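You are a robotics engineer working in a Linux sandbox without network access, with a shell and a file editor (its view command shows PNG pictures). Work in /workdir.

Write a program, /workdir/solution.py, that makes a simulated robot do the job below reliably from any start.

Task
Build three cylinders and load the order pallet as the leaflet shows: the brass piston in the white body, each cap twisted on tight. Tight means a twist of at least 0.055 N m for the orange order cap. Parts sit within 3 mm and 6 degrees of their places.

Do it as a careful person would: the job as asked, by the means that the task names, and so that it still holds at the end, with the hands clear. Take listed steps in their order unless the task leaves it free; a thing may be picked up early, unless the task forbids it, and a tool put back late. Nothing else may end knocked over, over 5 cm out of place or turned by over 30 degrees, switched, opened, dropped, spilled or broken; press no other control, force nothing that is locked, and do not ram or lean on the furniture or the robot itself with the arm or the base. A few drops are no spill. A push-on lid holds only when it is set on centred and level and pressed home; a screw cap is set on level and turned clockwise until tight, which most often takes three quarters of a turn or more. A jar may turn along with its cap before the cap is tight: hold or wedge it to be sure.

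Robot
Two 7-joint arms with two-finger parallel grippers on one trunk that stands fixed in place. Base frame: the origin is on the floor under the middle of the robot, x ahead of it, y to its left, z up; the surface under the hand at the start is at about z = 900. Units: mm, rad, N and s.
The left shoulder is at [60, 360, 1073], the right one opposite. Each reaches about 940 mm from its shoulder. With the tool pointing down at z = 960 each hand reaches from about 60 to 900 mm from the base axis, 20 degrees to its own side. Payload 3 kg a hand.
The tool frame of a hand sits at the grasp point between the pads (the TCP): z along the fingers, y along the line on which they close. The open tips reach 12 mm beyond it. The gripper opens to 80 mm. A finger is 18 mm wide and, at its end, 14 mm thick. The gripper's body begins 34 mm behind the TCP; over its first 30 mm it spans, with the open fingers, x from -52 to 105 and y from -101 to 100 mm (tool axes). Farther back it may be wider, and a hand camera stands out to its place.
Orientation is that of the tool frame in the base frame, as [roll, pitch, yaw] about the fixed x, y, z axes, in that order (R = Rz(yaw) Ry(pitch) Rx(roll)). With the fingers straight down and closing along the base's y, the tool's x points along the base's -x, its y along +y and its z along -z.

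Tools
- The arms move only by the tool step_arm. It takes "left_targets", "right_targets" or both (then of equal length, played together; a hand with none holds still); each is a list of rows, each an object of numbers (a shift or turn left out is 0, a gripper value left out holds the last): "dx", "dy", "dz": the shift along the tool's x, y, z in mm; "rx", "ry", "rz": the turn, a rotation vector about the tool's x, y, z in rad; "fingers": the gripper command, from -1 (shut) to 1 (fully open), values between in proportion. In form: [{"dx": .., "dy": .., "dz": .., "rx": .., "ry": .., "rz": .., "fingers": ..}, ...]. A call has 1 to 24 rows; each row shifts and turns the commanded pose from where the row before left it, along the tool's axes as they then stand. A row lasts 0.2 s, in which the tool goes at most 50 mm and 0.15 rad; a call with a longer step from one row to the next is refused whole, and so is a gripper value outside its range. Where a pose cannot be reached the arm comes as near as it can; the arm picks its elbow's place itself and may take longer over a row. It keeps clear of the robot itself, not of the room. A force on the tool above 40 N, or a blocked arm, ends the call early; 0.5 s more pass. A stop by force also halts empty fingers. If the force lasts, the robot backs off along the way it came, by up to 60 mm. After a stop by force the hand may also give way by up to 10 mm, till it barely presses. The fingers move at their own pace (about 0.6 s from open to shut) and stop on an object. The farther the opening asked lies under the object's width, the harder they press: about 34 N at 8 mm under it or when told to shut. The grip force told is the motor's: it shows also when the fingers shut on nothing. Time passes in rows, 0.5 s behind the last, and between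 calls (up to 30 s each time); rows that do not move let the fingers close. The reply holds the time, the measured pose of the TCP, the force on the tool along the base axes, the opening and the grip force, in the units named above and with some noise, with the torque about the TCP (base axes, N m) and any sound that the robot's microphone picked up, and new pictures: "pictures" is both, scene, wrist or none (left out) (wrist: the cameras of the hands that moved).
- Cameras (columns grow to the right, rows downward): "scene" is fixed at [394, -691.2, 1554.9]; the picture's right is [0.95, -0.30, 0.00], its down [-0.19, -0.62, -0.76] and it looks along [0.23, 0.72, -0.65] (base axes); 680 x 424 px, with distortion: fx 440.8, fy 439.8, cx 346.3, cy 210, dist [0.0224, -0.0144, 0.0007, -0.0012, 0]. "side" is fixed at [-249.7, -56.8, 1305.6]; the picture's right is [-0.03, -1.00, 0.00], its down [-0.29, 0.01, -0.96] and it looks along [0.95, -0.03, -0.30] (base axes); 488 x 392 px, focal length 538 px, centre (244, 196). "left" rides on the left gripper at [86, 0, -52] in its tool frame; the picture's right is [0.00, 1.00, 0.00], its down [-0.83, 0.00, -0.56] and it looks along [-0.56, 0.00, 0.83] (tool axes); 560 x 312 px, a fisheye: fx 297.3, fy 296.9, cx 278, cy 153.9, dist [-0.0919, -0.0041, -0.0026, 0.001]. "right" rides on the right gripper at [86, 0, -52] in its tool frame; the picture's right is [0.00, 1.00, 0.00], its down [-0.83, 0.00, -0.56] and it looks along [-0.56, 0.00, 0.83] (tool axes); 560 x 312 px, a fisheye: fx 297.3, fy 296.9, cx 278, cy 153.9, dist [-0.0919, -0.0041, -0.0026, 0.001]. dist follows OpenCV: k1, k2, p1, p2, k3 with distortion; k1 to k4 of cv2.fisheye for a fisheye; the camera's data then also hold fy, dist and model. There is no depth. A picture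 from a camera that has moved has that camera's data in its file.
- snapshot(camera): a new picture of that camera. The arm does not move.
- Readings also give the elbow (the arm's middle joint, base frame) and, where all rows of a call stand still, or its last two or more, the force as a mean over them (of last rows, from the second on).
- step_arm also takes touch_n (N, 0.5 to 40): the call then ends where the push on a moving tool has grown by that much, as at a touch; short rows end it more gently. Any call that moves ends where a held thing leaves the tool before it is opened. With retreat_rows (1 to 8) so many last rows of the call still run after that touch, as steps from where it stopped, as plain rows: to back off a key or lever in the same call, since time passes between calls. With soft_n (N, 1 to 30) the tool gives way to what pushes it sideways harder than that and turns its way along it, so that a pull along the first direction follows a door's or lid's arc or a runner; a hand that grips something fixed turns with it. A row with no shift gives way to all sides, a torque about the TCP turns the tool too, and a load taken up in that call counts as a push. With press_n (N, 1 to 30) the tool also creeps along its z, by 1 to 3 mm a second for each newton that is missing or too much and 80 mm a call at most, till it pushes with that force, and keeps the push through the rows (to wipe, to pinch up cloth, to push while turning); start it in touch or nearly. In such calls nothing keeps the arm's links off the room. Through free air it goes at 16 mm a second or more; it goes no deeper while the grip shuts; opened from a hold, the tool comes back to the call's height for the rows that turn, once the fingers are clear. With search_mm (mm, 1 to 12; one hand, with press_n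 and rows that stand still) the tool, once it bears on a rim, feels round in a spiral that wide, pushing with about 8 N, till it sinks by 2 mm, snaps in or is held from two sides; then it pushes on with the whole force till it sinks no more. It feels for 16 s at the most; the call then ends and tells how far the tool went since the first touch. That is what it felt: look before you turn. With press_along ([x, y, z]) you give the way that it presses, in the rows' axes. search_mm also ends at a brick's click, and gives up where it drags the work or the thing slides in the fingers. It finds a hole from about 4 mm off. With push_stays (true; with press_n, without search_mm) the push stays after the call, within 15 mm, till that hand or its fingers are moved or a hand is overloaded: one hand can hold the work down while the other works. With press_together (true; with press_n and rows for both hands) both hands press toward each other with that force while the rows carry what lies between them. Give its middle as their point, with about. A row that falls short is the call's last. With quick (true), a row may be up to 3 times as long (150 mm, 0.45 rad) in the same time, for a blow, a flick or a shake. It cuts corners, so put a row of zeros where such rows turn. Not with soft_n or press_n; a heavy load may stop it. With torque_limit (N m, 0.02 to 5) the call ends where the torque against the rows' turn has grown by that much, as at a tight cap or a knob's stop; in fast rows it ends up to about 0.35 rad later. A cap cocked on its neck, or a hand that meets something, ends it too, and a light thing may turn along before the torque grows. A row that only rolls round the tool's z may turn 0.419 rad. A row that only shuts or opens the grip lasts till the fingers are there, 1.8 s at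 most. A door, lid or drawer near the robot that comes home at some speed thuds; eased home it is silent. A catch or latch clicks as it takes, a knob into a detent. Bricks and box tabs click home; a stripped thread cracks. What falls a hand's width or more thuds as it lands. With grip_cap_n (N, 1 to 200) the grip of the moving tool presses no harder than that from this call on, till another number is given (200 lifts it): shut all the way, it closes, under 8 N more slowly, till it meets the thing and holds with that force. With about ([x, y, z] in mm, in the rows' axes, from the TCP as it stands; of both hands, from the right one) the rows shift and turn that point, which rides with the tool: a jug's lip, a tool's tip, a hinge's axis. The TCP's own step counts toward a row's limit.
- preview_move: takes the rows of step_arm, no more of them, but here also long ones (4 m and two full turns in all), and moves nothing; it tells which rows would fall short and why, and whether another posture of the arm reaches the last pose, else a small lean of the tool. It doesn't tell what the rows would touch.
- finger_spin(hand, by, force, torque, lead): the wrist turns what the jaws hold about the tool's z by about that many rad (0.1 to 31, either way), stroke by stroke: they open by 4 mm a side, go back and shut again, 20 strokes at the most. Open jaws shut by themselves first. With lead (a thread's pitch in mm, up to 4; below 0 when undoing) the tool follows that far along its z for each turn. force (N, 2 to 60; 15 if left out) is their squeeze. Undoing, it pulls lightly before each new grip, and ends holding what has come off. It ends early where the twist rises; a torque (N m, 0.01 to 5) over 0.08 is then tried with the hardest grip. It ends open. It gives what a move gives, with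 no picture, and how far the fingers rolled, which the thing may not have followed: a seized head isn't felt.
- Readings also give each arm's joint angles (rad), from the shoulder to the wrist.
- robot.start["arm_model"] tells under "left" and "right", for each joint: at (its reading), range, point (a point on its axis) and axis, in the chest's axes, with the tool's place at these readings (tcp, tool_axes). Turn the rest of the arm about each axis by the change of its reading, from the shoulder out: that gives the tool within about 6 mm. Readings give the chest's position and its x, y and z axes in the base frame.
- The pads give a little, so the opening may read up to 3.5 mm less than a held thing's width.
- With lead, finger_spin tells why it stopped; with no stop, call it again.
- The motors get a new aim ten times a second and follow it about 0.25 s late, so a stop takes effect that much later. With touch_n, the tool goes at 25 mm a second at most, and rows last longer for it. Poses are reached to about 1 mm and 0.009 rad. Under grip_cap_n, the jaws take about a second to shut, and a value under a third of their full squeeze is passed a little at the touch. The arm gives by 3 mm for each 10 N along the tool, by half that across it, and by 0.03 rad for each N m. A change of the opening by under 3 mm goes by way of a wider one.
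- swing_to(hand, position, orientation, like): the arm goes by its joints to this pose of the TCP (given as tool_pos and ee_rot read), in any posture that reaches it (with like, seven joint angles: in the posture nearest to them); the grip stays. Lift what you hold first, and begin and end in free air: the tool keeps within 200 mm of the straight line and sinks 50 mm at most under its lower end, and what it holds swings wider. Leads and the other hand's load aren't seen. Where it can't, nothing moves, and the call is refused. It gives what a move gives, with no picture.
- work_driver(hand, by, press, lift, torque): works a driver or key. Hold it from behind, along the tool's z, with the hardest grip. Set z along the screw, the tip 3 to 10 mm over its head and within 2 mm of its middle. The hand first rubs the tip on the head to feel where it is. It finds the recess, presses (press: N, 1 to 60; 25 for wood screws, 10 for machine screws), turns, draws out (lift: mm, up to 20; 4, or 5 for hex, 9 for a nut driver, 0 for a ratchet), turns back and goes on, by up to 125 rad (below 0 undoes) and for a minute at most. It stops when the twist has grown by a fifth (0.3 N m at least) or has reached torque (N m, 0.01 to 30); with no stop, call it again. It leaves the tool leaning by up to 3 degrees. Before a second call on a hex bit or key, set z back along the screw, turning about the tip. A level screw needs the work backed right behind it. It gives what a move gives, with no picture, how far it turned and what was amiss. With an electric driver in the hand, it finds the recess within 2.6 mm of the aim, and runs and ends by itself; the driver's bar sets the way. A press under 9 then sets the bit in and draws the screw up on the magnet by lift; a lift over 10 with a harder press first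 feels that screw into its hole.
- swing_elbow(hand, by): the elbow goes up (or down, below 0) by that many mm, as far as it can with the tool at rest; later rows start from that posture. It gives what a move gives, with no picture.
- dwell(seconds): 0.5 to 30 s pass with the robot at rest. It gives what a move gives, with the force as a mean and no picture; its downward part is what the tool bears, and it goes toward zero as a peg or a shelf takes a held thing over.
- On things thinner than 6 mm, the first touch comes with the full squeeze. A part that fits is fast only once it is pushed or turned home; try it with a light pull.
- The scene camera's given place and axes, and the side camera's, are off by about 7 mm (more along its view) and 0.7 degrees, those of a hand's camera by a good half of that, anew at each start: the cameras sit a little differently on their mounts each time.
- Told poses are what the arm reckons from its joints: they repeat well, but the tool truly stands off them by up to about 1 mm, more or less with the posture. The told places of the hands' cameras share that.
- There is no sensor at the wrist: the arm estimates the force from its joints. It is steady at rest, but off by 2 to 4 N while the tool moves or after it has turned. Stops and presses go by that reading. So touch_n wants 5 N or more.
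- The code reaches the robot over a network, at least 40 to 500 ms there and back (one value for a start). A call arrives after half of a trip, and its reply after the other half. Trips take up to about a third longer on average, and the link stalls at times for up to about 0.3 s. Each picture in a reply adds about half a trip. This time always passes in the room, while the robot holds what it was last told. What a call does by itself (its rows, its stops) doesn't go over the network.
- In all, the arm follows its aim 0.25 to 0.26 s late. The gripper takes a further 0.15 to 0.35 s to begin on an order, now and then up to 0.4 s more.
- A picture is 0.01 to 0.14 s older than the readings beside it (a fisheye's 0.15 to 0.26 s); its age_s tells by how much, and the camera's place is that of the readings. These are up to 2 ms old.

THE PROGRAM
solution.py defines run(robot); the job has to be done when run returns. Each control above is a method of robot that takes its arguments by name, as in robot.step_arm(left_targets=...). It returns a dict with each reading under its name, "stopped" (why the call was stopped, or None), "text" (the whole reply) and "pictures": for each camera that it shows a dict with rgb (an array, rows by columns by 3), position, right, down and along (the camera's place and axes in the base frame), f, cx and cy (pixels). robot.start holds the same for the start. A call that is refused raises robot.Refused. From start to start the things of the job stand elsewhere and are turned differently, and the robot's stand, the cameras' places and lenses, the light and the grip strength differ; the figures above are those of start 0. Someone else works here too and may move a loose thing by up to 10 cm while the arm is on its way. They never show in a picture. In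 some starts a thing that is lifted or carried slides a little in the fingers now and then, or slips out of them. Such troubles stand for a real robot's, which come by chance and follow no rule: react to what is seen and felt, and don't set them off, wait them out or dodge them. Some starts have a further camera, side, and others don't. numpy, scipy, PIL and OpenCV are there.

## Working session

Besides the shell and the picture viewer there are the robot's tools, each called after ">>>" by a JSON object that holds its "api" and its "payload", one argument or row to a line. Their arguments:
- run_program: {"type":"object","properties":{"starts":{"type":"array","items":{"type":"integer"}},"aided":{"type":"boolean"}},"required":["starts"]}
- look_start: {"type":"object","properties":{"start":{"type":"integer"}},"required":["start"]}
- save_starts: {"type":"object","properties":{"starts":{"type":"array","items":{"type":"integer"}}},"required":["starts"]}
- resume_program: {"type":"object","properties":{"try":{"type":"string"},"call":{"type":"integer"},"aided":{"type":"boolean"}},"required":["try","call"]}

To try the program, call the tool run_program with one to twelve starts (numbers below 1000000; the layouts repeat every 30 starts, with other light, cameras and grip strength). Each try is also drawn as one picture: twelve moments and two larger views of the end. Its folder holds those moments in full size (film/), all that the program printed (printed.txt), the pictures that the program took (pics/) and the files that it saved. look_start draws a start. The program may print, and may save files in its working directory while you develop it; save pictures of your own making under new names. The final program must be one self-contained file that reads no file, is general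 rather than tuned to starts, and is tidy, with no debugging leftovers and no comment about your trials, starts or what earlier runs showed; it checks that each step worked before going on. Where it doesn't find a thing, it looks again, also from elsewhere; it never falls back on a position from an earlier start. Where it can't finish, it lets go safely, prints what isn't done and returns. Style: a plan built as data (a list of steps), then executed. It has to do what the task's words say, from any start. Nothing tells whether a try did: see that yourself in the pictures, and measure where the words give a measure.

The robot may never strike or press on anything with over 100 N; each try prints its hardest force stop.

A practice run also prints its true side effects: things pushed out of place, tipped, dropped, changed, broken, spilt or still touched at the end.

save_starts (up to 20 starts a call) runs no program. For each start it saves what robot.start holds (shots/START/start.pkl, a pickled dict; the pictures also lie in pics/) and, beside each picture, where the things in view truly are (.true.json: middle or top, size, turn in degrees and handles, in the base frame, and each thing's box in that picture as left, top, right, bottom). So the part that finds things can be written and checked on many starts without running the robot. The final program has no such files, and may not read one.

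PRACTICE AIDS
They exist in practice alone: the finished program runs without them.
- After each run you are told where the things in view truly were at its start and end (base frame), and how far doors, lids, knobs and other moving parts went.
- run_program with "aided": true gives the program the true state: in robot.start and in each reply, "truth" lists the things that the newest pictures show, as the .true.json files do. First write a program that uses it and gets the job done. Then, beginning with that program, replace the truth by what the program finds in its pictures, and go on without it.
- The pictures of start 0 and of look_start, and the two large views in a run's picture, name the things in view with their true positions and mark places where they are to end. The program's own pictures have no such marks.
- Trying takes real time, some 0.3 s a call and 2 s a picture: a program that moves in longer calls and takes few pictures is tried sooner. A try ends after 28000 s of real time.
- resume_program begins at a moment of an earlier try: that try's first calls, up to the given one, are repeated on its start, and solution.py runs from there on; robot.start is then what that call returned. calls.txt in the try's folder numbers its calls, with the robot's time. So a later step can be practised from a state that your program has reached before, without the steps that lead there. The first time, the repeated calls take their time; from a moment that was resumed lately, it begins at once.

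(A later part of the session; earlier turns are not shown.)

>>> {"api": "resume_program", "payload": {
  "try": "015_start0",
  "call": 286,
  "aided": true
}}

```text
start 0: the program ran to its end; ended at 655 s after 59 calls; force stops 0; side effects: none; picture: runs/017_start0/film.png
truly, at the start (base frame, mm): green order body middle [764.0, 73.0, 916.0], turned 47.0 degrees; red order piston middle [512.0, -4.0, 910.0], turned -92.0 degrees; black order spring middle [433.0, -243.0, 911.0], turned -142.0 degrees; white order body middle [865.0, 160.0, 911.0], turned 42.0 degrees; brass order piston middle [557.0, -362.0, 910.0], turned 174.0 degrees; black order spring middle [472.0, -273.0, 911.0], turned 51.0 degrees; blue order body middle [810.0, 203.0, 912.0], turned -99.0 degrees; red order piston middle [523.0, -280.0, 910.0], turned 92.0 degrees; black order spring middle [549.0, -175.0, 911.0], turned -14.0 degrees; data carrier middle [738.0, 132.0, 913.0], turned -135.0 degrees; orange order cap middle [647.0, -137.0, 904.0], turned -141.0 degrees; orange order cap middle [447.0, -150.0, 908.0], turned 45.0 degrees; orange order cap middle [400.0, -197.0, 908.0], turned 45.0 degrees; order parts tray middle [479.0, -183.0, 904.0], turned -135.0 degrees; order pallet middle [618.0, -30.0, 920.0], turned 135.0 degrees; order leaflet middle [794.0, -192.0, 1033.0], turned -135.0 degrees
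truly, at the end (base frame, mm): green order body middle [684.0, -8.0, 947.0], turned 45.0 degrees; white order body middle [600.0, -88.0, 946.0], turned 165.0 degrees; brass order piston middle [600.0, -88.0, 948.0], turned -154.0 degrees; black order spring middle [684.0, -9.0, 949.0], turned 59.0 degrees; blue order body middle [554.0, -39.0, 947.0], turned 136.0 degrees; red order piston middle [683.0, -8.0, 948.0], turned 95.0 degrees; data carrier middle [738.0, 132.0, 913.0], turned -135.0 degrees; orange order cap middle [600.0, -88.0, 957.0], turned -162.0 degrees; orange order cap middle [554.0, -39.0, 960.0], turned 157.0 degrees; orange order cap middle [400.0, -197.0, 908.0], turned 45.0 degrees; order pallet middle [619.0, -24.0, 920.0], turned 133.0 degrees; hex key set middle [739.0, -74.0, 914.0], turned -135.0 degrees; order parts tray middle [479.0, -183.0, 904.0], turned -135.0 degrees; order leaflet middle [794.0, -192.0, 1033.0], turned -135.0 degrees; order body tray middle [744.0, 82.0, 904.0], turned -135.0 degrees
```

```bash
cd /workdir && grep -v '^$' $(ls -d runs/*_start0 | tail -1)/printed.txt | grep -v '  #' | cut -c1-230
```

```text
{'press_n': 5} step 0.05 turned 0.10 z 971.3 xy [597.  -84.4] F [ 0.2 -2.2  5.4] Tz -0.06 
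       [('white', -86.0), ('orange', -22.0)]
{'press_n': 20, 'torque_limit': 0.07} step 0.05 turned 0.58 z 971.1 xy [597.7 -85.2] F [-1.7 -0.5  3.3] Tz -0.01 stopped in row 13 (right hand): the torque grew by the amount asked; the commanded pose is now the measured on
       [('white', -88.0), ('orange', -56.0)]
{'press_n': 20, 'torque_limit': 0.07} step 0.05 turned 0.04 z 971.1 xy [597.4 -85.1] F [-0.5 -1.7  3.1] Tz -0.03 stopped in row 3 (right hand): the torque grew by the amount asked; the commanded pose is now the measured one
       [('white', -90.0), ('orange', -58.0)]
{'press_n': 20, 'torque_limit': 0.07} step 0.05 turned 0.14 z 970.0 xy [598.2 -85.1] F [-0.1 -2.5  3.6] Tz -0.18 stopped in row 4 (right hand): the torque grew by the amount asked; the commanded pose is now the measured one
       [('white', -98.0), ('orange', -65.0)]
{'press_n': 20, 'torque_limit': 0.1} step 0.05 turned 0.07 z 968.3 xy [598.9 -84.9] F [0.3 0.5 1. ] Tz -0.07 stopped in row 3 (right hand): the torque grew by the amount asked; the commanded pose is now the measured one
       [('white', -101.0), ('orange', -68.0)]
{'press_n': 20, 'torque_limit': 0.13} step 0.05 turned 0.23 z 968.2 xy [600.5 -85.3] F [1.6 0.7 1.6] Tz -0.06 stopped in row 6 (right hand): the torque grew by the amount asked; the commanded pose is now the measured one
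       [('white', -115.0), ('orange', -83.0)]
{'press_n': 20, 'torque_limit': 0.16} step 0.05 turned 0.11 z 966.8 xy [601.1 -84.1] F [ 2.1 -0.3  1.5] Tz 0.0 stopped in row 4 (right hand): the torque grew by the amount asked; the commanded pose is now the measured one
       [('white', -121.0), ('orange', -89.0)]
{'press_n': 10, 'torque_limit': 0.05} step 0.05 turned 0.09 z 966.5 xy [601.3 -83.6] F [1.5 0.9 1.9] Tz 0.0 stopped in row 4 (right hand): the torque grew by the amount asked; the commanded pose is now the measured one
       [('white', -126.0), ('orange', -93.0)]
{'press_n': 10, 'torque_limit': 0.07} step 0.05 turned 0.14 z 966.0 xy [601.7 -83.3] F [1.1 1.  3.9] Tz -0.08 stopped in row 4 (right hand): the torque grew by the amount asked; the commanded pose is now the measured one
       [('white', -133.0), ('orange', -101.0)]
{'press_n': 10, 'torque_limit': 0.1} step 0.05 turned 0.40 z 964.9 xy [602.7 -83.7] F [ 1.3 -2.  10. ] Tz -0.1 
       [('white', -155.0), ('orange', -122.0)]
{'press_n': 25, 'torque_limit': 0.1} step 0.05 turned 0.13 z 959.3 xy [602.9 -83.1] F [ 1.4 -2.2  2.3] Tz -0.07 stopped in row 5 (right hand): the torque grew by the amount asked; the commanded pose is now the measured one
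       [('white', -160.0), ('orange', -128.0)]
{'press_n': 25, 'torque_limit': 0.14} step 0.05 turned 0.23 z 958.0 xy [603.7 -82.7] F [-2.  -2.   5.8] Tz -0.03 stopped in row 7 (right hand): the torque grew by the amount asked; the commanded pose is now the measured one
       [('white', -172.0), ('orange', -140.0)]
{'press_n': 25, 'torque_limit': 0.18} step 0.05 turned 0.39 z 957.0 xy [605.3 -83.2] F [-1.8 -4.4 25.2] Tz 0.0 
       [('white', 163.0), ('orange', -164.0)]
free air
{'torque_limit': 0.02} step 0.05 turned 0.28 z 974.6 xy [603.8 -82.6] F [-1.7  0.3 -1. ] Tz -0.12 stopped in row 7 (right hand): the torque grew by the amount asked; the commanded pose is now the measured one
       [('white', 165.0), ('orange', -162.0)]
{'torque_limit': 0.02} step 0.05 turned 0.09 z 974.7 xy [603.8 -83.4] F [ 1.5 -1.4  0.2] Tz 0.02 stopped in row 4 (right hand): the torque grew by the amount asked; the commanded pose is now the measured one
       [('white', 165.0), ('orange', -162.0)]
{'torque_limit': 0.04} step 0.05 turned 0.11 z 974.0 xy [602.  -84.4] F [-2.  -1.2  0.8] Tz 0.02 stopped in row 4 (right hand): the torque grew by the amount asked; the commanded pose is now the measured one
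       [('white', 165.0), ('orange', -162.0)]
{'torque_limit': 0.04} step 0.05 turned 0.02 z 973.1 xy [602.3 -84.8] F [ 1.1 -2.2 -0.5] Tz 0.12 stopped in row 2 (right hand): the torque grew by the amount asked; the commanded pose is now the measured one
       [('white', 165.0), ('orange', -162.0)]
{'torque_limit': 0.07} step 0.05 turned 0.37 z 973.5 xy [602.2 -84.6] F [-2.  -0.3  0.9] Tz -0.02 stopped in row 9 (right hand): the torque grew by the amount asked; the commanded pose is now the measured one
       [('white', 165.0), ('orange', -162.0)]
{'torque_limit': 0.07} step 0.05 turned 0.50 z 972.8 xy [602.2 -84.5] F [-1.2 -0.6  1.1] Tz -0.06 
       [('white', 165.0), ('orange', -162.0)]
```

```bash
cd /workdir; ls; wc -l src/*; cat tools/build.sh; cat src/a_base.py src/b1_vision.py
```

```text
exp
pics
runs
shots
solution.py
src
start0
tools
  142 src/a_base.py
  300 src/b1_vision.py
   80 src/b2_things.py
   96 src/c_reach.py
   61 src/d_find.py
  142 src/e_arm.py
  343 src/f_cell.py
  348 src/g_hands.py
   99 src/h_job.py
   33 src/z_dev.py
 1644 total
#!/bin/bash
# build.sh [experiment]  -> solution.py
cd /workdir; if [ -z "$1" ]; then cat src/[a-y]*.py > solution.py; else cat src/[a-z]*.py exp/$1.py > solution.py; fi; python3 -c "import solution" && wc -l solution.py
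"""Builds three cylinders on the order pallet and loads the data carrier, as the leaflet shows.

Everything is found with the hand cameras, which are first calibrated on the pallet.  Lengths are in
mm.  The pallet's frame has its origin in the middle of the top plate, x toward the leaflet, y to the
left; a part's frame has its origin in the middle of its foot and z along its axis.
"""
import math
from collections import Counter
from dataclasses import dataclass, field, replace
from functools import partial

import cv2
import numpy as np
from scipy.ndimage import gaussian_filter1d
from scipy.optimize import least_squares
from scipy.spatial.transform import Rotation

# ---------------------------------------------------------------- geometry

UP = np.array([0.0, 0.0, 1.0])


def unit(v):
    return v / (np.linalg.norm(v, axis=-1, keepdims=True) + 1e-12)


def wrap(angle):
    return (angle + math.pi) % (2 * math.pi) - math.pi


def turn(vector):
    return cv2.Rodrigues(np.asarray(vector, float))[0]


def turn_vector(matrix):
    return Rotation.from_matrix(matrix).as_rotvec()


def swing(a, b):
    """The shortest turn that takes direction a to direction b."""
    axis = np.cross(a, b)
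    if np.linalg.norm(axis) < 1e-6:
        axis = np.cross(a, [0.6, 0.8, 0.0])
    return turn(unit(axis) * math.acos(np.clip(a @ b, -1, 1)))


def fingers_down(heading, pitch=0.0):
    """Tool axes with the camera facing along heading and the fingers swung forward by pitch."""
    return turn(UP * heading) @ turn([0, -pitch, 0]) @ np.diag([-1.0, 1.0, -1.0])


@dataclass(frozen=True, eq=False)
class Pose:
    p: np.ndarray
    R: np.ndarray = field(default_factory=lambda: np.eye(3))

    def __call__(self, points):
        return np.asarray(points, float) @ self.R.T + self.p

    def __matmul__(self, other):
        return Pose(self(other.p), self.R @ other.R)

    def local(self, points):
        return (np.asarray(points, float) - self.p) @ self.R

    def inverse(self):
        return Pose(-self.p @ self.R, self.R.T)

    def moved(self, shift):
        return Pose(self.p + shift, self.R)

    def raised(self, height):
        return self.moved(UP * height)

    def at_height(self, z):
        return self.raised(z - self.p[2])

    def turned(self, angle, about=None):
        """Turned round the vertical through a point."""
        about, R = self.p if about is None else about, turn(UP * angle)
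        return Pose(about + R @ (self.p - about), R @ self.R)

    def nudged(self, step):
        """Shifted by step[:3] and turned by step[3:], both along its own axes."""
        return self @ Pose(np.asarray(step[:3], float), turn(step[3:6]))

    @property
    def axis(self):
        return self.R[:, 2]

    @property
    def lean(self):
        return math.acos(np.clip(self.R[2, 2], -1, 1))

    @property
    def heading(self):
        return math.atan2(-self.R[0, 1], self.R[1, 1])


def flat(x, y, z, heading=0.0):
    return Pose(np.array([x, y, z], float), turn(UP * heading))


def gap(a, b):
    """Distance between two points, seen from above."""
    return math.hypot(a[0] - b[0], a[1] - b[1])


def grid(*ranges):
    return np.stack(np.meshgrid(*ranges, indexing='ij'), -1).reshape(-1, len(ranges)).astype(float)


def span(low, high, step):
    return np.linspace(low, high, max(2, math.ceil(abs(high - low) / step) + 1))


def spokes(count):
    angles = np.arange(count) * 2 * math.pi / count
    return np.stack([np.cos(angles), np.sin(angles), 0 * angles], 1)


def box_distance(points, low, high):
    """Signed distance from points to an axis-aligned box."""
    out = np.maximum(low - points, points - high)
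    return np.linalg.norm(np.maximum(out, 0), axis=-1) + np.minimum(out.max(-1), 0)


def box_hides(eye, points, low, high):
    """Which lines of sight from eye to points pass through an axis-aligned box."""
    way = points - eye + 1e-9
    a, b = (low - eye) / way, (high - eye) / way
    enter, leave = np.minimum(a, b).max(-1), np.maximum(a, b).min(-1)
    return (enter < leave) & (enter < 1) & (leave > 0)


def cylinder_hides(eye, points, radius, bottom, top):
    """Which lines of sight from eye to points pass through a cylinder round the z axis."""
    way = points - eye + 1e-9
    a, b = (bottom - eye[2]) / way[:, 2], (top - eye[2]) / way[:, 2]
    enter, leave = np.maximum(np.minimum(a, b), 0), np.minimum(np.maximum(a, b), 1)
    nearest = np.clip(-(way[:, :2] @ eye[:2]) / (way[:, :2] ** 2).sum(1), enter, leave)
    return (enter < leave) & (np.linalg.norm(eye[:2] + nearest[:, None] * way[:, :2], axis=1) < radius)

# ---------------------------------------------------------------- pictures

# hue and its tolerance in degrees, least and most saturation
COLOURS = {
    'red': (1, 10, 0.40, 9), 'orange': (20, 9, 0.55, 9), 'brass': (45, 14, 0.27, 0.80),
    'yellow': (46, 11, 0.64, 9), 'beige': (39, 16, 0.18, 0.62),
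    'green': (137, 40, 0.25, 9), 'blue': (-139, 28, 0.42, 9),
}
CHROMA = np.array([[1, -0.5, -0.5], [0, 0.866, -0.866]], np.float32)


def ramp(x, width):
    return np.clip(0.5 + x / width, 0, 1)


def white_balance(rgb):
    """Channel gains that make most of a picture grey."""
    pixels = rgb[::4, ::4].reshape(-1, 3).astype(np.float32)
    pixels = pixels[(pixels.min(1) > 25) & (pixels.max(1) < 250)]
    if len(pixels) < 100:
        return np.ones(3, np.float32)
    return 1 / np.median(pixels / pixels.mean(1, keepdims=True), axis=0)


class View:
    """A picture, its camera, and the things known to block its sight."""

    def __init__(self, picture, balance=None):
        self.lens = {key: picture.get(key) for key in ('f', 'fy', 'cx', 'cy', 'dist', 'model')}
        self.rgb = picture['rgb'].astype(np.float32) * (white_balance(picture['rgb']) if balance is None else balance)
        u, _, v = np.linalg.svd(np.array([picture['right'], picture['down'], picture['along']], float).T)
        self.told = self.camera = Pose(np.array(picture['position'], float), u @ v)
        self.blockers, self.layers = [], {}

    def project(self, points, camera=None):
        q, lens = (camera or self.camera).local(points), self.lens
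        r = np.hypot(q[..., 0], q[..., 1]) + 1e-9
        if lens['model'] == 'fisheye':
            angle, k = np.minimum(np.arctan2(r, q[..., 2]), 1.5), lens['dist']
            a2 = angle * angle
            scale = angle * (1 + a2 * (k[0] + a2 * (k[1] + a2 * (k[2] + a2 * k[3])))) / r
        else:
            scale = 1 / np.maximum(q[..., 2], r / 3)
            if lens['dist'] is not None:
                a2 = np.minimum((r * scale) ** 2, 1)
                scale = scale * (1 + a2 * (lens['dist'][0] + a2 * lens['dist'][1]))
        return np.stack([lens['f'] * scale * q[..., 0] + lens['cx'],
                         (lens['fy'] or lens['f']) * scale * q[..., 1] + lens['cy']], -1)

    def shows(self, pixels, border=5):
        height, width = self.rgb.shape[:2]
        x, y = pixels[..., 0], pixels[..., 1]
        inside = (x > border) & (x < width - border) & (y > border) & (y < height - border)
        if self.lens['model'] == 'fisheye':
            inside &= np.hypot(x - self.lens['cx'], y - self.lens['cy']) < 0.92 * self.lens['f']
        return inside

    def sees(self, points, blockers=()):
        seen = self.shows(self.project(points))
        for blocker in (*self.blockers, *blockers):
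            seen &= ~blocker.hides(self.camera.p, points)
        return seen

    def layer(self, tone, linear=False):
        """How much each pixel has this tone; a linear layer keeps blurred edges in their true place."""
        if (tone, linear) not in self.layers:
            self.layers[tone, linear] = self.make_layer(tone, linear).astype(np.float32)
        return self.layers[tone, linear]

    def make_layer(self, tone, linear):
        if tone in ('light', 'dark'):
            grey, sign = self.rgb.mean(2), 1 if tone == 'light' else -1
            return sign * (grey if linear else 2.5 * np.log(cv2.GaussianBlur(grey, (0, 0), 0.6) + 12))
        hue, tolerance, least, most = COLOURS[tone]
        along = np.array([math.cos(math.radians(hue)), math.sin(math.radians(hue))], np.float32)
        if linear:
            return self.rgb @ (along @ CHROMA)
        smooth = cv2.GaussianBlur(self.rgb, (0, 0), 0.7)
        chroma = smooth @ CHROMA.T
        strength, aside = chroma @ along, np.abs(chroma @ [-along[1], along[0]])
        saturation = strength / (smooth.mean(2) + 4)
        return (ramp(tolerance - np.degrees(np.arctan2(aside, strength)), 0.6 * tolerance)
                * ramp(saturation - least, 0.6 * least) * ramp(most - saturation, 0.15))


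def sample(image, pixels):
    shape = pixels.shape[:-1]
    rows = pixels.reshape(shape[0], -1, 2).astype(np.float32)
    values = cv2.remap(image, rows, None, cv2.INTER_LINEAR, borderMode=cv2.BORDER_REPLICATE)
    return values.reshape(shape + image.shape[2:])


# ---------------------------------------------------------------- shapes

def facing(points, tangents, outward, eye):
    """Edge points with tangents so directed that the edge's own tone lies on one side in every picture."""
    side = np.sign((np.cross(tangents, outward) * (points - eye)).sum(1))
    return points, tangents * side[:, None]


def ring(x, y, z, radius, count):
    """A level circle as points, tangents and outward directions; a radius below 0 turns it inside out."""
    out = spokes(count)
    return [x, y, z] + abs(radius) * out, np.cross(UP, out), math.copysign(1, radius) * out


def line(a, b, outward, step):
    count = max(3, round(math.dist(a, b) / step))
    points = np.linspace(a, b, 2 * count + 1)[1::2]
    return points, np.tile(unit(np.subtract(b, a)), (count, 1)), np.tile(np.asarray(outward, float), (count, 1))


def rectangle(x0, x1, y0, y1, z, step, corner=1.5):
    return [line([x0, y0 + corner, z], [x0, y1 - corner, z], [-1, 0, 0], step),
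            line([x1, y0 + corner, z], [x1, y1 - corner, z], [1, 0, 0], step),
            line([x0 + corner, y0, z], [x1 - corner, y0, z], [0, -1, 0], step),
            line([x0 + corner, y1, z], [x1 - corner, y1, z], [0, 1, 0], step)]


def joined(pieces):
    return [np.vstack(arrays) for arrays in zip(*pieces)]


class Drawing:
    """Fixed edges by tone, the boxes that block sight, and points of the surface."""

    def __init__(self, strokes, boxes, cloud):
        self.strokes = {tone: joined(pieces) for tone, pieces in strokes.items()}
        self.boxes, self.cloud = np.array(boxes, float), cloud

    def edges(self, eye):
        return [(tone, *facing(*stroke, eye)) for tone, stroke in self.strokes.items()]

    def hides(self, eye, points):
        hidden = np.zeros(len(points), bool)
        for low, high in self.boxes:
            hidden |= box_hides(eye, points, low, high)
        return hidden


class Lathe:
    """A stack of cylinders (radius, bottom, top) of one tone, with rings drawn on its top face."""

    def __init__(self, tone, stack, rings=(), outline=True):
        self.tone, self.stack, self.rings, self.outline = tone, stack, rings, outline
        self.radius, self.height = max(c[0] for c in stack), stack[-1][2]
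        self.cloud = np.vstack([spokes(max(6, round(1.5 * r))) * r + UP * z for radius, bottom, top in stack
                                for r in span(radius, 0, 7) for z in ((bottom, top) if r == radius else (top,))])

    def hides(self, eye, points, margin=1.0, skip=None):
        hidden = np.zeros(len(points), bool)
        for index, (radius, bottom, top) in enumerate(self.stack):
            if index != skip:
                hidden |= cylinder_hides(eye, points, radius + margin, bottom - margin, top + margin)
        return hidden

    def silhouette(self, eye):
        pieces = []
        for index, (radius, bottom, top) in enumerate(self.stack):
            own = []
            for z, up in ((bottom, -1), (top, 1)):
                points, tangents, out = ring(0, 0, z, radius, int(12 + 1.8 * radius))
                keep = ((out * (eye - points)).sum(1) > 0) != (up * (eye[2] - z) > 0)
                own.append((points[keep], tangents[keep], out[keep] + up * UP))
            distance = math.hypot(eye[0], eye[1])
            for side in (-1, 1) if distance > 1.5 * radius else ():
                angle = math.atan2(eye[1], eye[0]) + side * math.acos(radius / distance)
                out = np.array([math.cos(angle), math.sin(angle), 0])
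                own.append(line(radius * out + UP * bottom, radius * out + UP * top, out, 2.5))
            points, tangents, out = joined(own)
            free = ~self.hides(eye, eye + 2 * (points - eye), 0.6, skip=index)
            pieces.append((points[free], tangents[free], out[free]))
        return joined(pieces)

    def edges(self, eye):
        found = [(self.tone, *facing(*self.silhouette(eye), eye))] if self.outline else []
        if self.rings and eye[2] > self.height + 0.25 * math.hypot(eye[0], eye[1]):
            circles = joined([ring(0, 0, self.height, r, int(8 + 1.4 * abs(r))) for r in self.rings])
            found.append(('light', *facing(*circles, eye)))
        return found


@dataclass(eq=False)
class Thing:
    shape: object
    pose: Pose
    name: str = ''
    score: float = 0.0

    def hides(self, eye, points):
        return self.shape.hides(self.pose.local(eye), self.pose.local(points))

    @property
    def cloud(self):
        return self.pose(self.shape.cloud)

    @property
    def middle(self):
        return self.pose(UP * self.shape.height / 2)


# ---------------------------------------------------------------- fitting shapes to pictures

def visible_edges(shape, pose, view, blockers):
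    """The edges that this view should show, in the shape's frame, and their share of all edges."""
    edges, total = [], 0
    for tone, points, tangents in shape.edges(pose.local(view.camera.p)):
        seen = view.sees(pose(points), blockers)
        total += len(points)
        if seen.any():
            edges.append((tone, points[seen], tangents[seen]))
    return edges, sum(len(edge[1]) for edge in edges) / max(total, 1)


def pixels_and_normals(view, points, tangents):
    pixels = view.project(points)
    along = unit(view.project(points + 0.2 * tangents) - pixels)
    return pixels, np.stack([-along[..., 1], along[..., 0]], -1)


def contrast(shape, pose, shifts, views, blockers=(), reach=1.6):
    """How well the views show the shape's edges, from -1 to 1, for each shift of the pose."""
    total, count = np.zeros(len(shifts)), 0
    for view in views:
        for tone, points, tangents in visible_edges(shape, pose, view, blockers)[0]:
            pixels, normals = pixels_and_normals(view, pose(points) + shifts[:, None], tangents @ pose.R.T)
            layer = view.layer(tone)
            step = sample(layer, pixels - reach * normals) - sample(layer, pixels + reach * normals)
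            total += (np.tanh(2 * step) * view.shows(pixels)).sum(1)
            count += len(points)
    return total / max(count, 20)


def search(shape, poses, radius, step, views, blockers=(), reach=1.6):
    """The best of these poses, each shifted sideways by up to radius, with its contrast."""
    offsets = np.arange(-(radius // step), radius // step + 1) * step
    shifts, best = grid(offsets, offsets, [0]), (-1.0, poses[0])
    for pose in poses:
        scores = contrast(shape, pose, shifts, views, blockers, reach)
        if scores.max() > best[0]:
            best = scores.max(), pose.moved(shifts[scores.argmax()])
    return best


def find_edges(shape, pose, view, blockers, reach):
    """Looks across each expected edge: the points found, their pixels and normals, and how many were sought."""
    steps, found, sought = np.arange(-reach - 2, reach + 2.1, 0.5), [], 0
    for tone, points, tangents in visible_edges(shape, pose, view, blockers)[0]:
        pixels, normals = pixels_and_normals(view, pose(points), tangents @ pose.R.T)
        across = pixels[:, None] + steps[:, None] * normals[:, None]
        slope = -2 * gaussian_filter1d(sample(view.layer(tone, True), across), 1.4, axis=1, order=1)
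        slope /= sample(view.layer('light', True), across).mean(1, keepdims=True) + 20
        rows, peak = np.arange(len(points)), 4 + slope[:, 4:-4].argmax(1)
        before, at, after = (slope[rows, peak + k] for k in (-1, 0, 1))
        offset = steps[peak] + 0.25 * (before - after) / np.minimum(before - 2 * at + after, -1e-6)
        good = (at > 0.025) & (at >= before) & (at >= after)
        if tone in COLOURS:
            good &= sample(view.layer(tone), pixels + (offset[:, None] - 2) * normals) > 0.3
        found.append((points[good], (pixels + offset[:, None] * normals)[good], normals[good]))
        sought += len(points)
    return (*(joined(found) if found else (np.zeros((0, 3)), np.zeros((0, 2)), np.zeros((0, 2)))), sought)


def misses(view, pose, marks, camera=None):
    points, pixels, normals, _ = marks
    return ((view.project(pose(points), camera) - pixels) * normals).sum(1)


def solve(errors, x, spread, scale):
    """Robust least squares on pixel errors; each unknown is drawn toward 0 within its spread."""
    free = spread > 0

    def residuals(y):
        full = np.zeros(len(x))
        full[free] = y * spread[free]
        e = errors(full)
        return np.concatenate([np.sign(e) * scale * np.sqrt(np.log1p((e / scale) ** 2)), y])

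    result = np.zeros(len(x))
    result[free] = least_squares(residuals, x[free] / spread[free], max_nfev=12, xtol=1e-3).x * spread[free]
    return result


def refine(shape, pose, spread, views, blockers=(), reaches=(4, 2.5, 2), frame=None):
    """The pose that fits the edges best, and the share of the edges that lie where it puts them.

    spread tells how far the pose may be off along and about the axes of frame.
    """
    frame, x = frame or pose, np.zeros(6)
    offset = frame.inverse() @ pose
    for reach in reaches:
        marks = [find_edges(shape, frame.nudged(x) @ offset, view, blockers, reach) for view in views]

        def errors(y):
            tried = frame.nudged(y) @ offset
            return np.concatenate([misses(view, tried, m) for view, m in zip(views, marks)])

        x = solve(errors, x, np.asarray(spread, float), reach / 3)
    return frame.nudged(x) @ offset, (np.abs(errors(x)) < 1.1).sum() / max(sum(m[3] for m in marks), 20)
```

```bash
cd /workdir; cat src/b2_things.py src/c_reach.py src/d_find.py
```

```text
# ---------------------------------------------------------------- the things of the job

PALLET_HEIGHT, POCKET_DEPTH, POCKET_RADIUS = 41.0, 6.5, 20.5
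TRAY_FLOOR, TRAY_RIM = 3.9, 9.0
POCKETS = {'green': (32.9, 57.35), 'white': (32.9, -57.35), 'blue': (-32.9, -57.35), 'carrier': (-32.9, 57.35)}

PALLET = Drawing(
    {'dark': [ring(x, y, 0, POCKET_RADIUS, 36) for x, y in POCKETS.values()] + [ring(0, 0, 0, 2.4, 8)],
     'green': rectangle(30.1, 50.05, -22, 22, 0, 3),
     'light': rectangle(-51.4, -38.4, -28.1, 24.05, 0, 3)},
    [[[-56, -84, -PALLET_HEIGHT], [56, 84, -0.3]], [[-62, -89, -PALLET_HEIGHT], [62, 89, -12]]],
    np.vstack([grid(span(-55, 55, 5), span(-83, 83, 5), [0]),
               grid([-61, 61], span(-88, 88, 5), [-12, -26]), grid(span(-61, 61, 5), [-88, 88], [-12, -26])]))


def tray(tone, depth, width):
    x, y = depth / 2, width / 2
    rim = np.vstack([grid([-x, 3 - x, x - 3, x], span(-y, y, 3), [TRAY_RIM - 1.5]),
                     grid(span(-x, x, 3), [-y, 3 - y, y - 3, y], [TRAY_RIM - 1.5])])
    shape = Drawing({tone: rectangle(-x, x, -y, y, TRAY_RIM - 1, 8, corner=10)}, [], rim)
    shape.half = np.array([x, y])
    return shape


class Easel(Drawing):
    """The leaflet: a sheet that leans back over its base plate.  Its frame lies in the middle of its foot."""
    LEAN, DEPTH, HALF, HEIGHT = 138.0, 193.0, 210.0, 265.0

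    def __init__(self):
        y, slope = self.HALF, np.array([self.LEAN, 0, self.HEIGHT])
        sheet = np.vstack([grid([0], span(-y, y, 10), [0]) + t * slope for t in span(0, 1, 0.03)])
        sides = [line([0, side, 0], [0, side, 0] + slope / 2, [0, side, 0], 7) for side in (-y, y)]
        super().__init__({'light': [line([0, -y, 1], [0, y, 1], [-1, 0, -1], 10), *sides]},
                         [[[-3, -y - 3, -5], [self.DEPTH + 5, y + 3, 14]]],
                         np.vstack([sheet, grid(span(0, self.DEPTH, 6), [-y, y], [2])]))

    def hides(self, eye, points):
        shear = np.array([[1, 0, 0], [0, 1, 0], [-self.LEAN / self.HEIGHT, 0, 1]])
        high = np.array([6, self.HALF + 3, self.HEIGHT + 3])
        return super().hides(eye, points) | box_hides(eye @ shear, points @ shear, [-6, -high[1], 0], high)


EASEL = Easel()
PARTS_TRAY, BODY_TRAY = tray('light', 156, 200), tray('beige', 156, 124)
KEY_SET = Drawing(
    {'red': [line([-18, -50, 0], [-18, 50, 0], [-1, 0, -1], 5), line([18, -50, 28], [18, 50, 28], [1, 0, 1], 5),
             *(line([-18, y, 0], [-18, y, 28], [0, y, 0], 4) for y in (-52.5, 52.5))]},
    [[[-20, -55, -2], [20, 55, 30]]], grid(span(-18, 18, 4), span(-52.5, 52.5, 4), [28]))


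@dataclass(frozen=True, eq=False)
class Kind:
    shape: Lathe
    hold: float  # height of the finger tips over the foot when it is gripped
    width: float  # width at that height
    entered: float  # how far the foot is under the rim of its place once it is surely in
    sink: float  # and how far once it is seated

    @property
    def lying_hold(self):
        """Where along its axis it is gripped once it has fallen over."""
        return self.hold + 1 if self.width < self.shape.radius else self.shape.height / 2


def body(tone, height, bore):
    rings = (19.8, -17, 12.15, -bore) if tone == 'light' else (-17, 12.15, -bore)
    return Lathe(tone, [(19.8, 0, height)], rings)


KINDS = {
    'blue body': Kind(body('blue', 25, 10.5), 13, 39.6, 4, POCKET_DEPTH),
    'white body': Kind(body('light', 22, 8.65), 12, 39.6, 4, POCKET_DEPTH),
    'green body': Kind(body('green', 25, 10.5), 13, 39.6, 4, POCKET_DEPTH),
    'data carrier': Kind(Lathe('yellow', [(20, 0, 18)]), 10, 40, 4, POCKET_DEPTH),
    'brass piston': Kind(Lathe('brass', [(7.9, 0, 4), (3.75, 4, 21)]), 14, 7.5, 5, 19.5),
    'red piston': Kind(Lathe('red', [(9.8, 0, 4), (3.75, 4, 21)]), 14, 7.5, 5, 22.5),
    'spring': Kind(Lathe('dark', [(7.25, 0, 14)]), 8, 14.5, 2.5, 17),
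    'cap': Kind(Lathe('orange', [(14.5, 0, 4.2), (20, 4.2, 8.3)]), 5.3, 40, -1.2, 4.2),
}

# ---------------------------------------------------------------- what an arm can reach, and what it would hit

FINGER_TIP, FINGER_HALF = 11.9, 9.0
CAMERA_PLACE, CAMERA_AXIS = np.array([86.0, 0.0, -52.0]), unit(np.array([-0.56, 0.0, 0.83]))
UPPER_ARM, FOREARM, WRIST_OFFSET, WRIST_BEHIND = 326.6, 392.8, 88.0, 207.0
FOREARM_BEND, ARM_RADIUS = 0.212, 62.0
SHORTEST_REACH, LONGEST_REACH = 216.0, 714.0
ROLL_RANGE, LEAST_BEND = (-3.42, 1.85), 0.3
HAND_BOXES = np.array([
    [[-22, -104, -150], [22, 104, -34]],
    [[-54, -19, -86], [-22, 19, -46]],
    [[72, -14, -85], [107, 14, -46]],
    [[22, -9, -105], [80, 9, -68]],
    [[-90, -70, -170], [60, 70, -112]],
], float)


def finger_boxes(opening):
    """Both fingers as boxes in the tool frame, the tips first."""
    half, boxes = opening / 2, []
    for width, thick, top, bottom in ((FINGER_HALF, 15, -8, FINGER_TIP), (10, 22, -16, -8), (11, 28, -34, -16)):
        boxes.append([[-width, half, top], [width, half + thick, bottom]])
        boxes.append([[-width, -half - thick, top], [width, -half, bottom]])
    return np.array(boxes, float)


class Reach:
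    """An arm with its elbow up, in the plane through shoulder and wrist."""

    def __init__(self, shoulder):
        self.shoulder = np.asarray(shoulder, float)
        self.side = math.copysign(1, self.shoulder[1])

    def posture(self, tool):
        """Elbow, wrist, the point behind the hand, the wrist's bend and the hand's roll."""
        behind = tool.p - WRIST_BEHIND * tool.axis
        forearm = unit(behind - self.shoulder)
        for _ in range(3):
            ahead = unit(forearm - tool.axis * (forearm @ tool.axis))
            wrist = behind - WRIST_OFFSET * ahead
            length = np.linalg.norm(wrist - self.shoulder)
            along = (wrist - self.shoulder) / length
            above = unit(UP - along * along[2])
            foot = min(UPPER_ARM, (UPPER_ARM ** 2 - FOREARM ** 2 + length ** 2) / (2 * length))
            rise = math.sqrt(max(0, UPPER_ARM ** 2 - foot ** 2))
            dip = math.atan2(rise, length - foot) + FOREARM_BEND
            forearm = along * math.cos(dip) - above * math.sin(dip)
        roll = self.side * math.atan2(-ahead @ tool.R[:, 1], -ahead @ tool.R[:, 0])
        middle = sum(ROLL_RANGE) / 2
        bend = math.copysign(math.acos(np.clip(forearm @ tool.axis, -1, 1)), ahead @ along)
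        return self.shoulder + along * foot + above * rise, wrist, behind, bend, middle + wrap(roll - middle)

    def strain(self, tool):
        """0 for an easy pose, about 1 near the limits of the joints, inf beyond them."""
        _, wrist, _, bend, roll = self.posture(tool)
        length = np.linalg.norm(wrist - self.shoulder)
        spare = min(roll - ROLL_RANGE[0], ROLL_RANGE[1] - roll, bend - LEAST_BEND)
        slack = min(length - SHORTEST_REACH, LONGEST_REACH - length)
        if slack < 0 or spare < 0:
            return math.inf
        return max(0, 1 - slack / 24) + max(0, 1 - spare / 0.35)

    def bones(self, tool):
        """Points along the middle of wrist and forearm."""
        elbow, wrist, behind, _, _ = self.posture(tool)
        return np.vstack([np.linspace(behind, wrist, 3), np.linspace(wrist, elbow, 9)[1:]])

    def heading(self, tool):
        """The tool's heading, counted the way round that the wrist can roll."""
        out = tool.p - self.shoulder
        guess = math.atan2(out[1], out[0]) + self.side * self.posture(tool)[4]
        return guess + wrap(tool.heading - guess)

    def between(self, a, b, step=42.0, angle=0.14):
        """Poses from a (left out) to b, no farther apart than step and angle."""
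        first, last = self.heading(a), self.heading(b)
        start, end = turn(-UP * first) @ a.R, turn(-UP * last) @ b.R
        tilt = turn_vector(start.T @ end)
        count = math.ceil(max(np.linalg.norm(b.p - a.p) / step,
                              (abs(last - first) + np.linalg.norm(tilt)) / angle, 1e-6))
        return [Pose(a.p + t * (b.p - a.p), turn(UP * (first + t * (last - first))) @ start @ turn(t * tilt))
                for t in np.arange(1, count + 1) / count]

    def clearance(self, tool, opening, cloud, table):
        """The least distance from fingers, hand and forearm to a cloud of points and to the table."""
        local = tool.local(cloud[np.linalg.norm(cloud - tool.p, axis=1) < 230])
        boxes = np.vstack([finger_boxes(opening), HAND_BOXES])
        lowest = tool.p[2] + (boxes * tool.R[2]).min(1).sum(1)
        least = min(lowest[2:].min() - table, 8 * (lowest[:2].min() - table), 40)
        if len(local):
            least = min(least, box_distance(local[:, None], boxes[:, 0], boxes[:, 1]).min())
        tall = cloud[cloud[:, 2] > table + 90]
        if len(tall):
            least = min(least, np.linalg.norm(tall[:, None] - self.bones(tool), axis=2).min() - ARM_RADIUS)
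        return least

# ---------------------------------------------------------------- finding things

def peaks(image, smooth, apart, least, most):
    """Rows and columns of the highest local maxima."""
    image = cv2.GaussianBlur(image, (0, 0), smooth)
    top = (image >= cv2.dilate(image, np.ones((apart, apart), np.uint8))) & (image > least)
    rows, columns = np.nonzero(top)
    order = np.argsort(-image[rows, columns])[:most]
    return list(zip(rows[order], columns[order]))


def plane(frame, xs, ys, z=0.0):
    return frame(grid(xs, ys, [z])).reshape(len(xs), len(ys), 3)


def pallet_guesses(views, top):
    """Poses of the pallet, the likeliest first, from patches that may be its green label."""
    guesses, label = [], np.array([40.0, 0, 0])
    for view in views:
        points = plane(flat(0, 0, top), np.arange(100, 1100, 3), np.arange(-800, 800, 3))
        pixels = view.project(points)
        green = sample(view.layer('green'), pixels) * view.shows(pixels)
        for row, column in peaks(green, 3, 13, 0.35, 8):
            poses = [Pose(points[row, column] - turn(UP * a) @ label, turn(UP * a))
                     for a in np.radians(np.arange(0, 360, 10))]
            _, pose = search(PALLET, poses, 3, 3, [view], reach=3.5)
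            poses = [pose.turned(a, pose(label)) for a in np.radians([-4, -2, 0, 2, 4])]
            guesses.append(search(PALLET, poses, 3, 1, [view], reach=2))
    return sorted(guesses, key=lambda guess: -guess[0])


def locate(shape, expected, radius, angle, views, blockers):
    """A large thing that stands somewhere near expected, or None."""
    poses = [expected.turned(a) for a in span(-angle, angle, 0.035)]
    _, pose = search(shape, poses, radius, 5, views, blockers, reach=4)
    score, pose = search(shape, [pose.turned(a) for a in span(-0.02, 0.02, 0.01)], 5, 1, views, blockers, reach=2)
    return Thing(shape, pose, score=score) if score > 0.2 else None


def salience(view, tone):
    """Where in the picture a part of this tone may be."""
    if tone in COLOURS:
        return view.layer(tone)
    size = 15 if tone == 'dark' else 11
    return cv2.morphologyEx(view.layer(tone), cv2.MORPH_TOPHAT, np.ones((size, size), np.uint8))


def resting(shape, point, axis):
    """The pose of a part that has its middle over point, its axis along axis, and rests at point's height."""
    R = swing(UP, axis)
    lowest = min(z * axis[2] - r * math.hypot(*axis[:2]) for r, *ends in shape.stack for z in ends)
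    return Pose(np.array([*(point - axis * shape.height / 2)[:2], point[2] - lowest]), R)


def fallen_axes(shape):
    """The directions that the axis of a part may have once it has fallen over."""
    (wide, _, shoulder), (narrow, _, top) = shape.stack[0], shape.stack[-1]
    droop = math.atan2(wide - narrow, top - shoulder) if wide > narrow else 0
    lying = list(spokes(12) * math.cos(droop) - UP * math.sin(droop))
    return lying if wide > narrow else [-UP] if wide < narrow else lying[:6]
```

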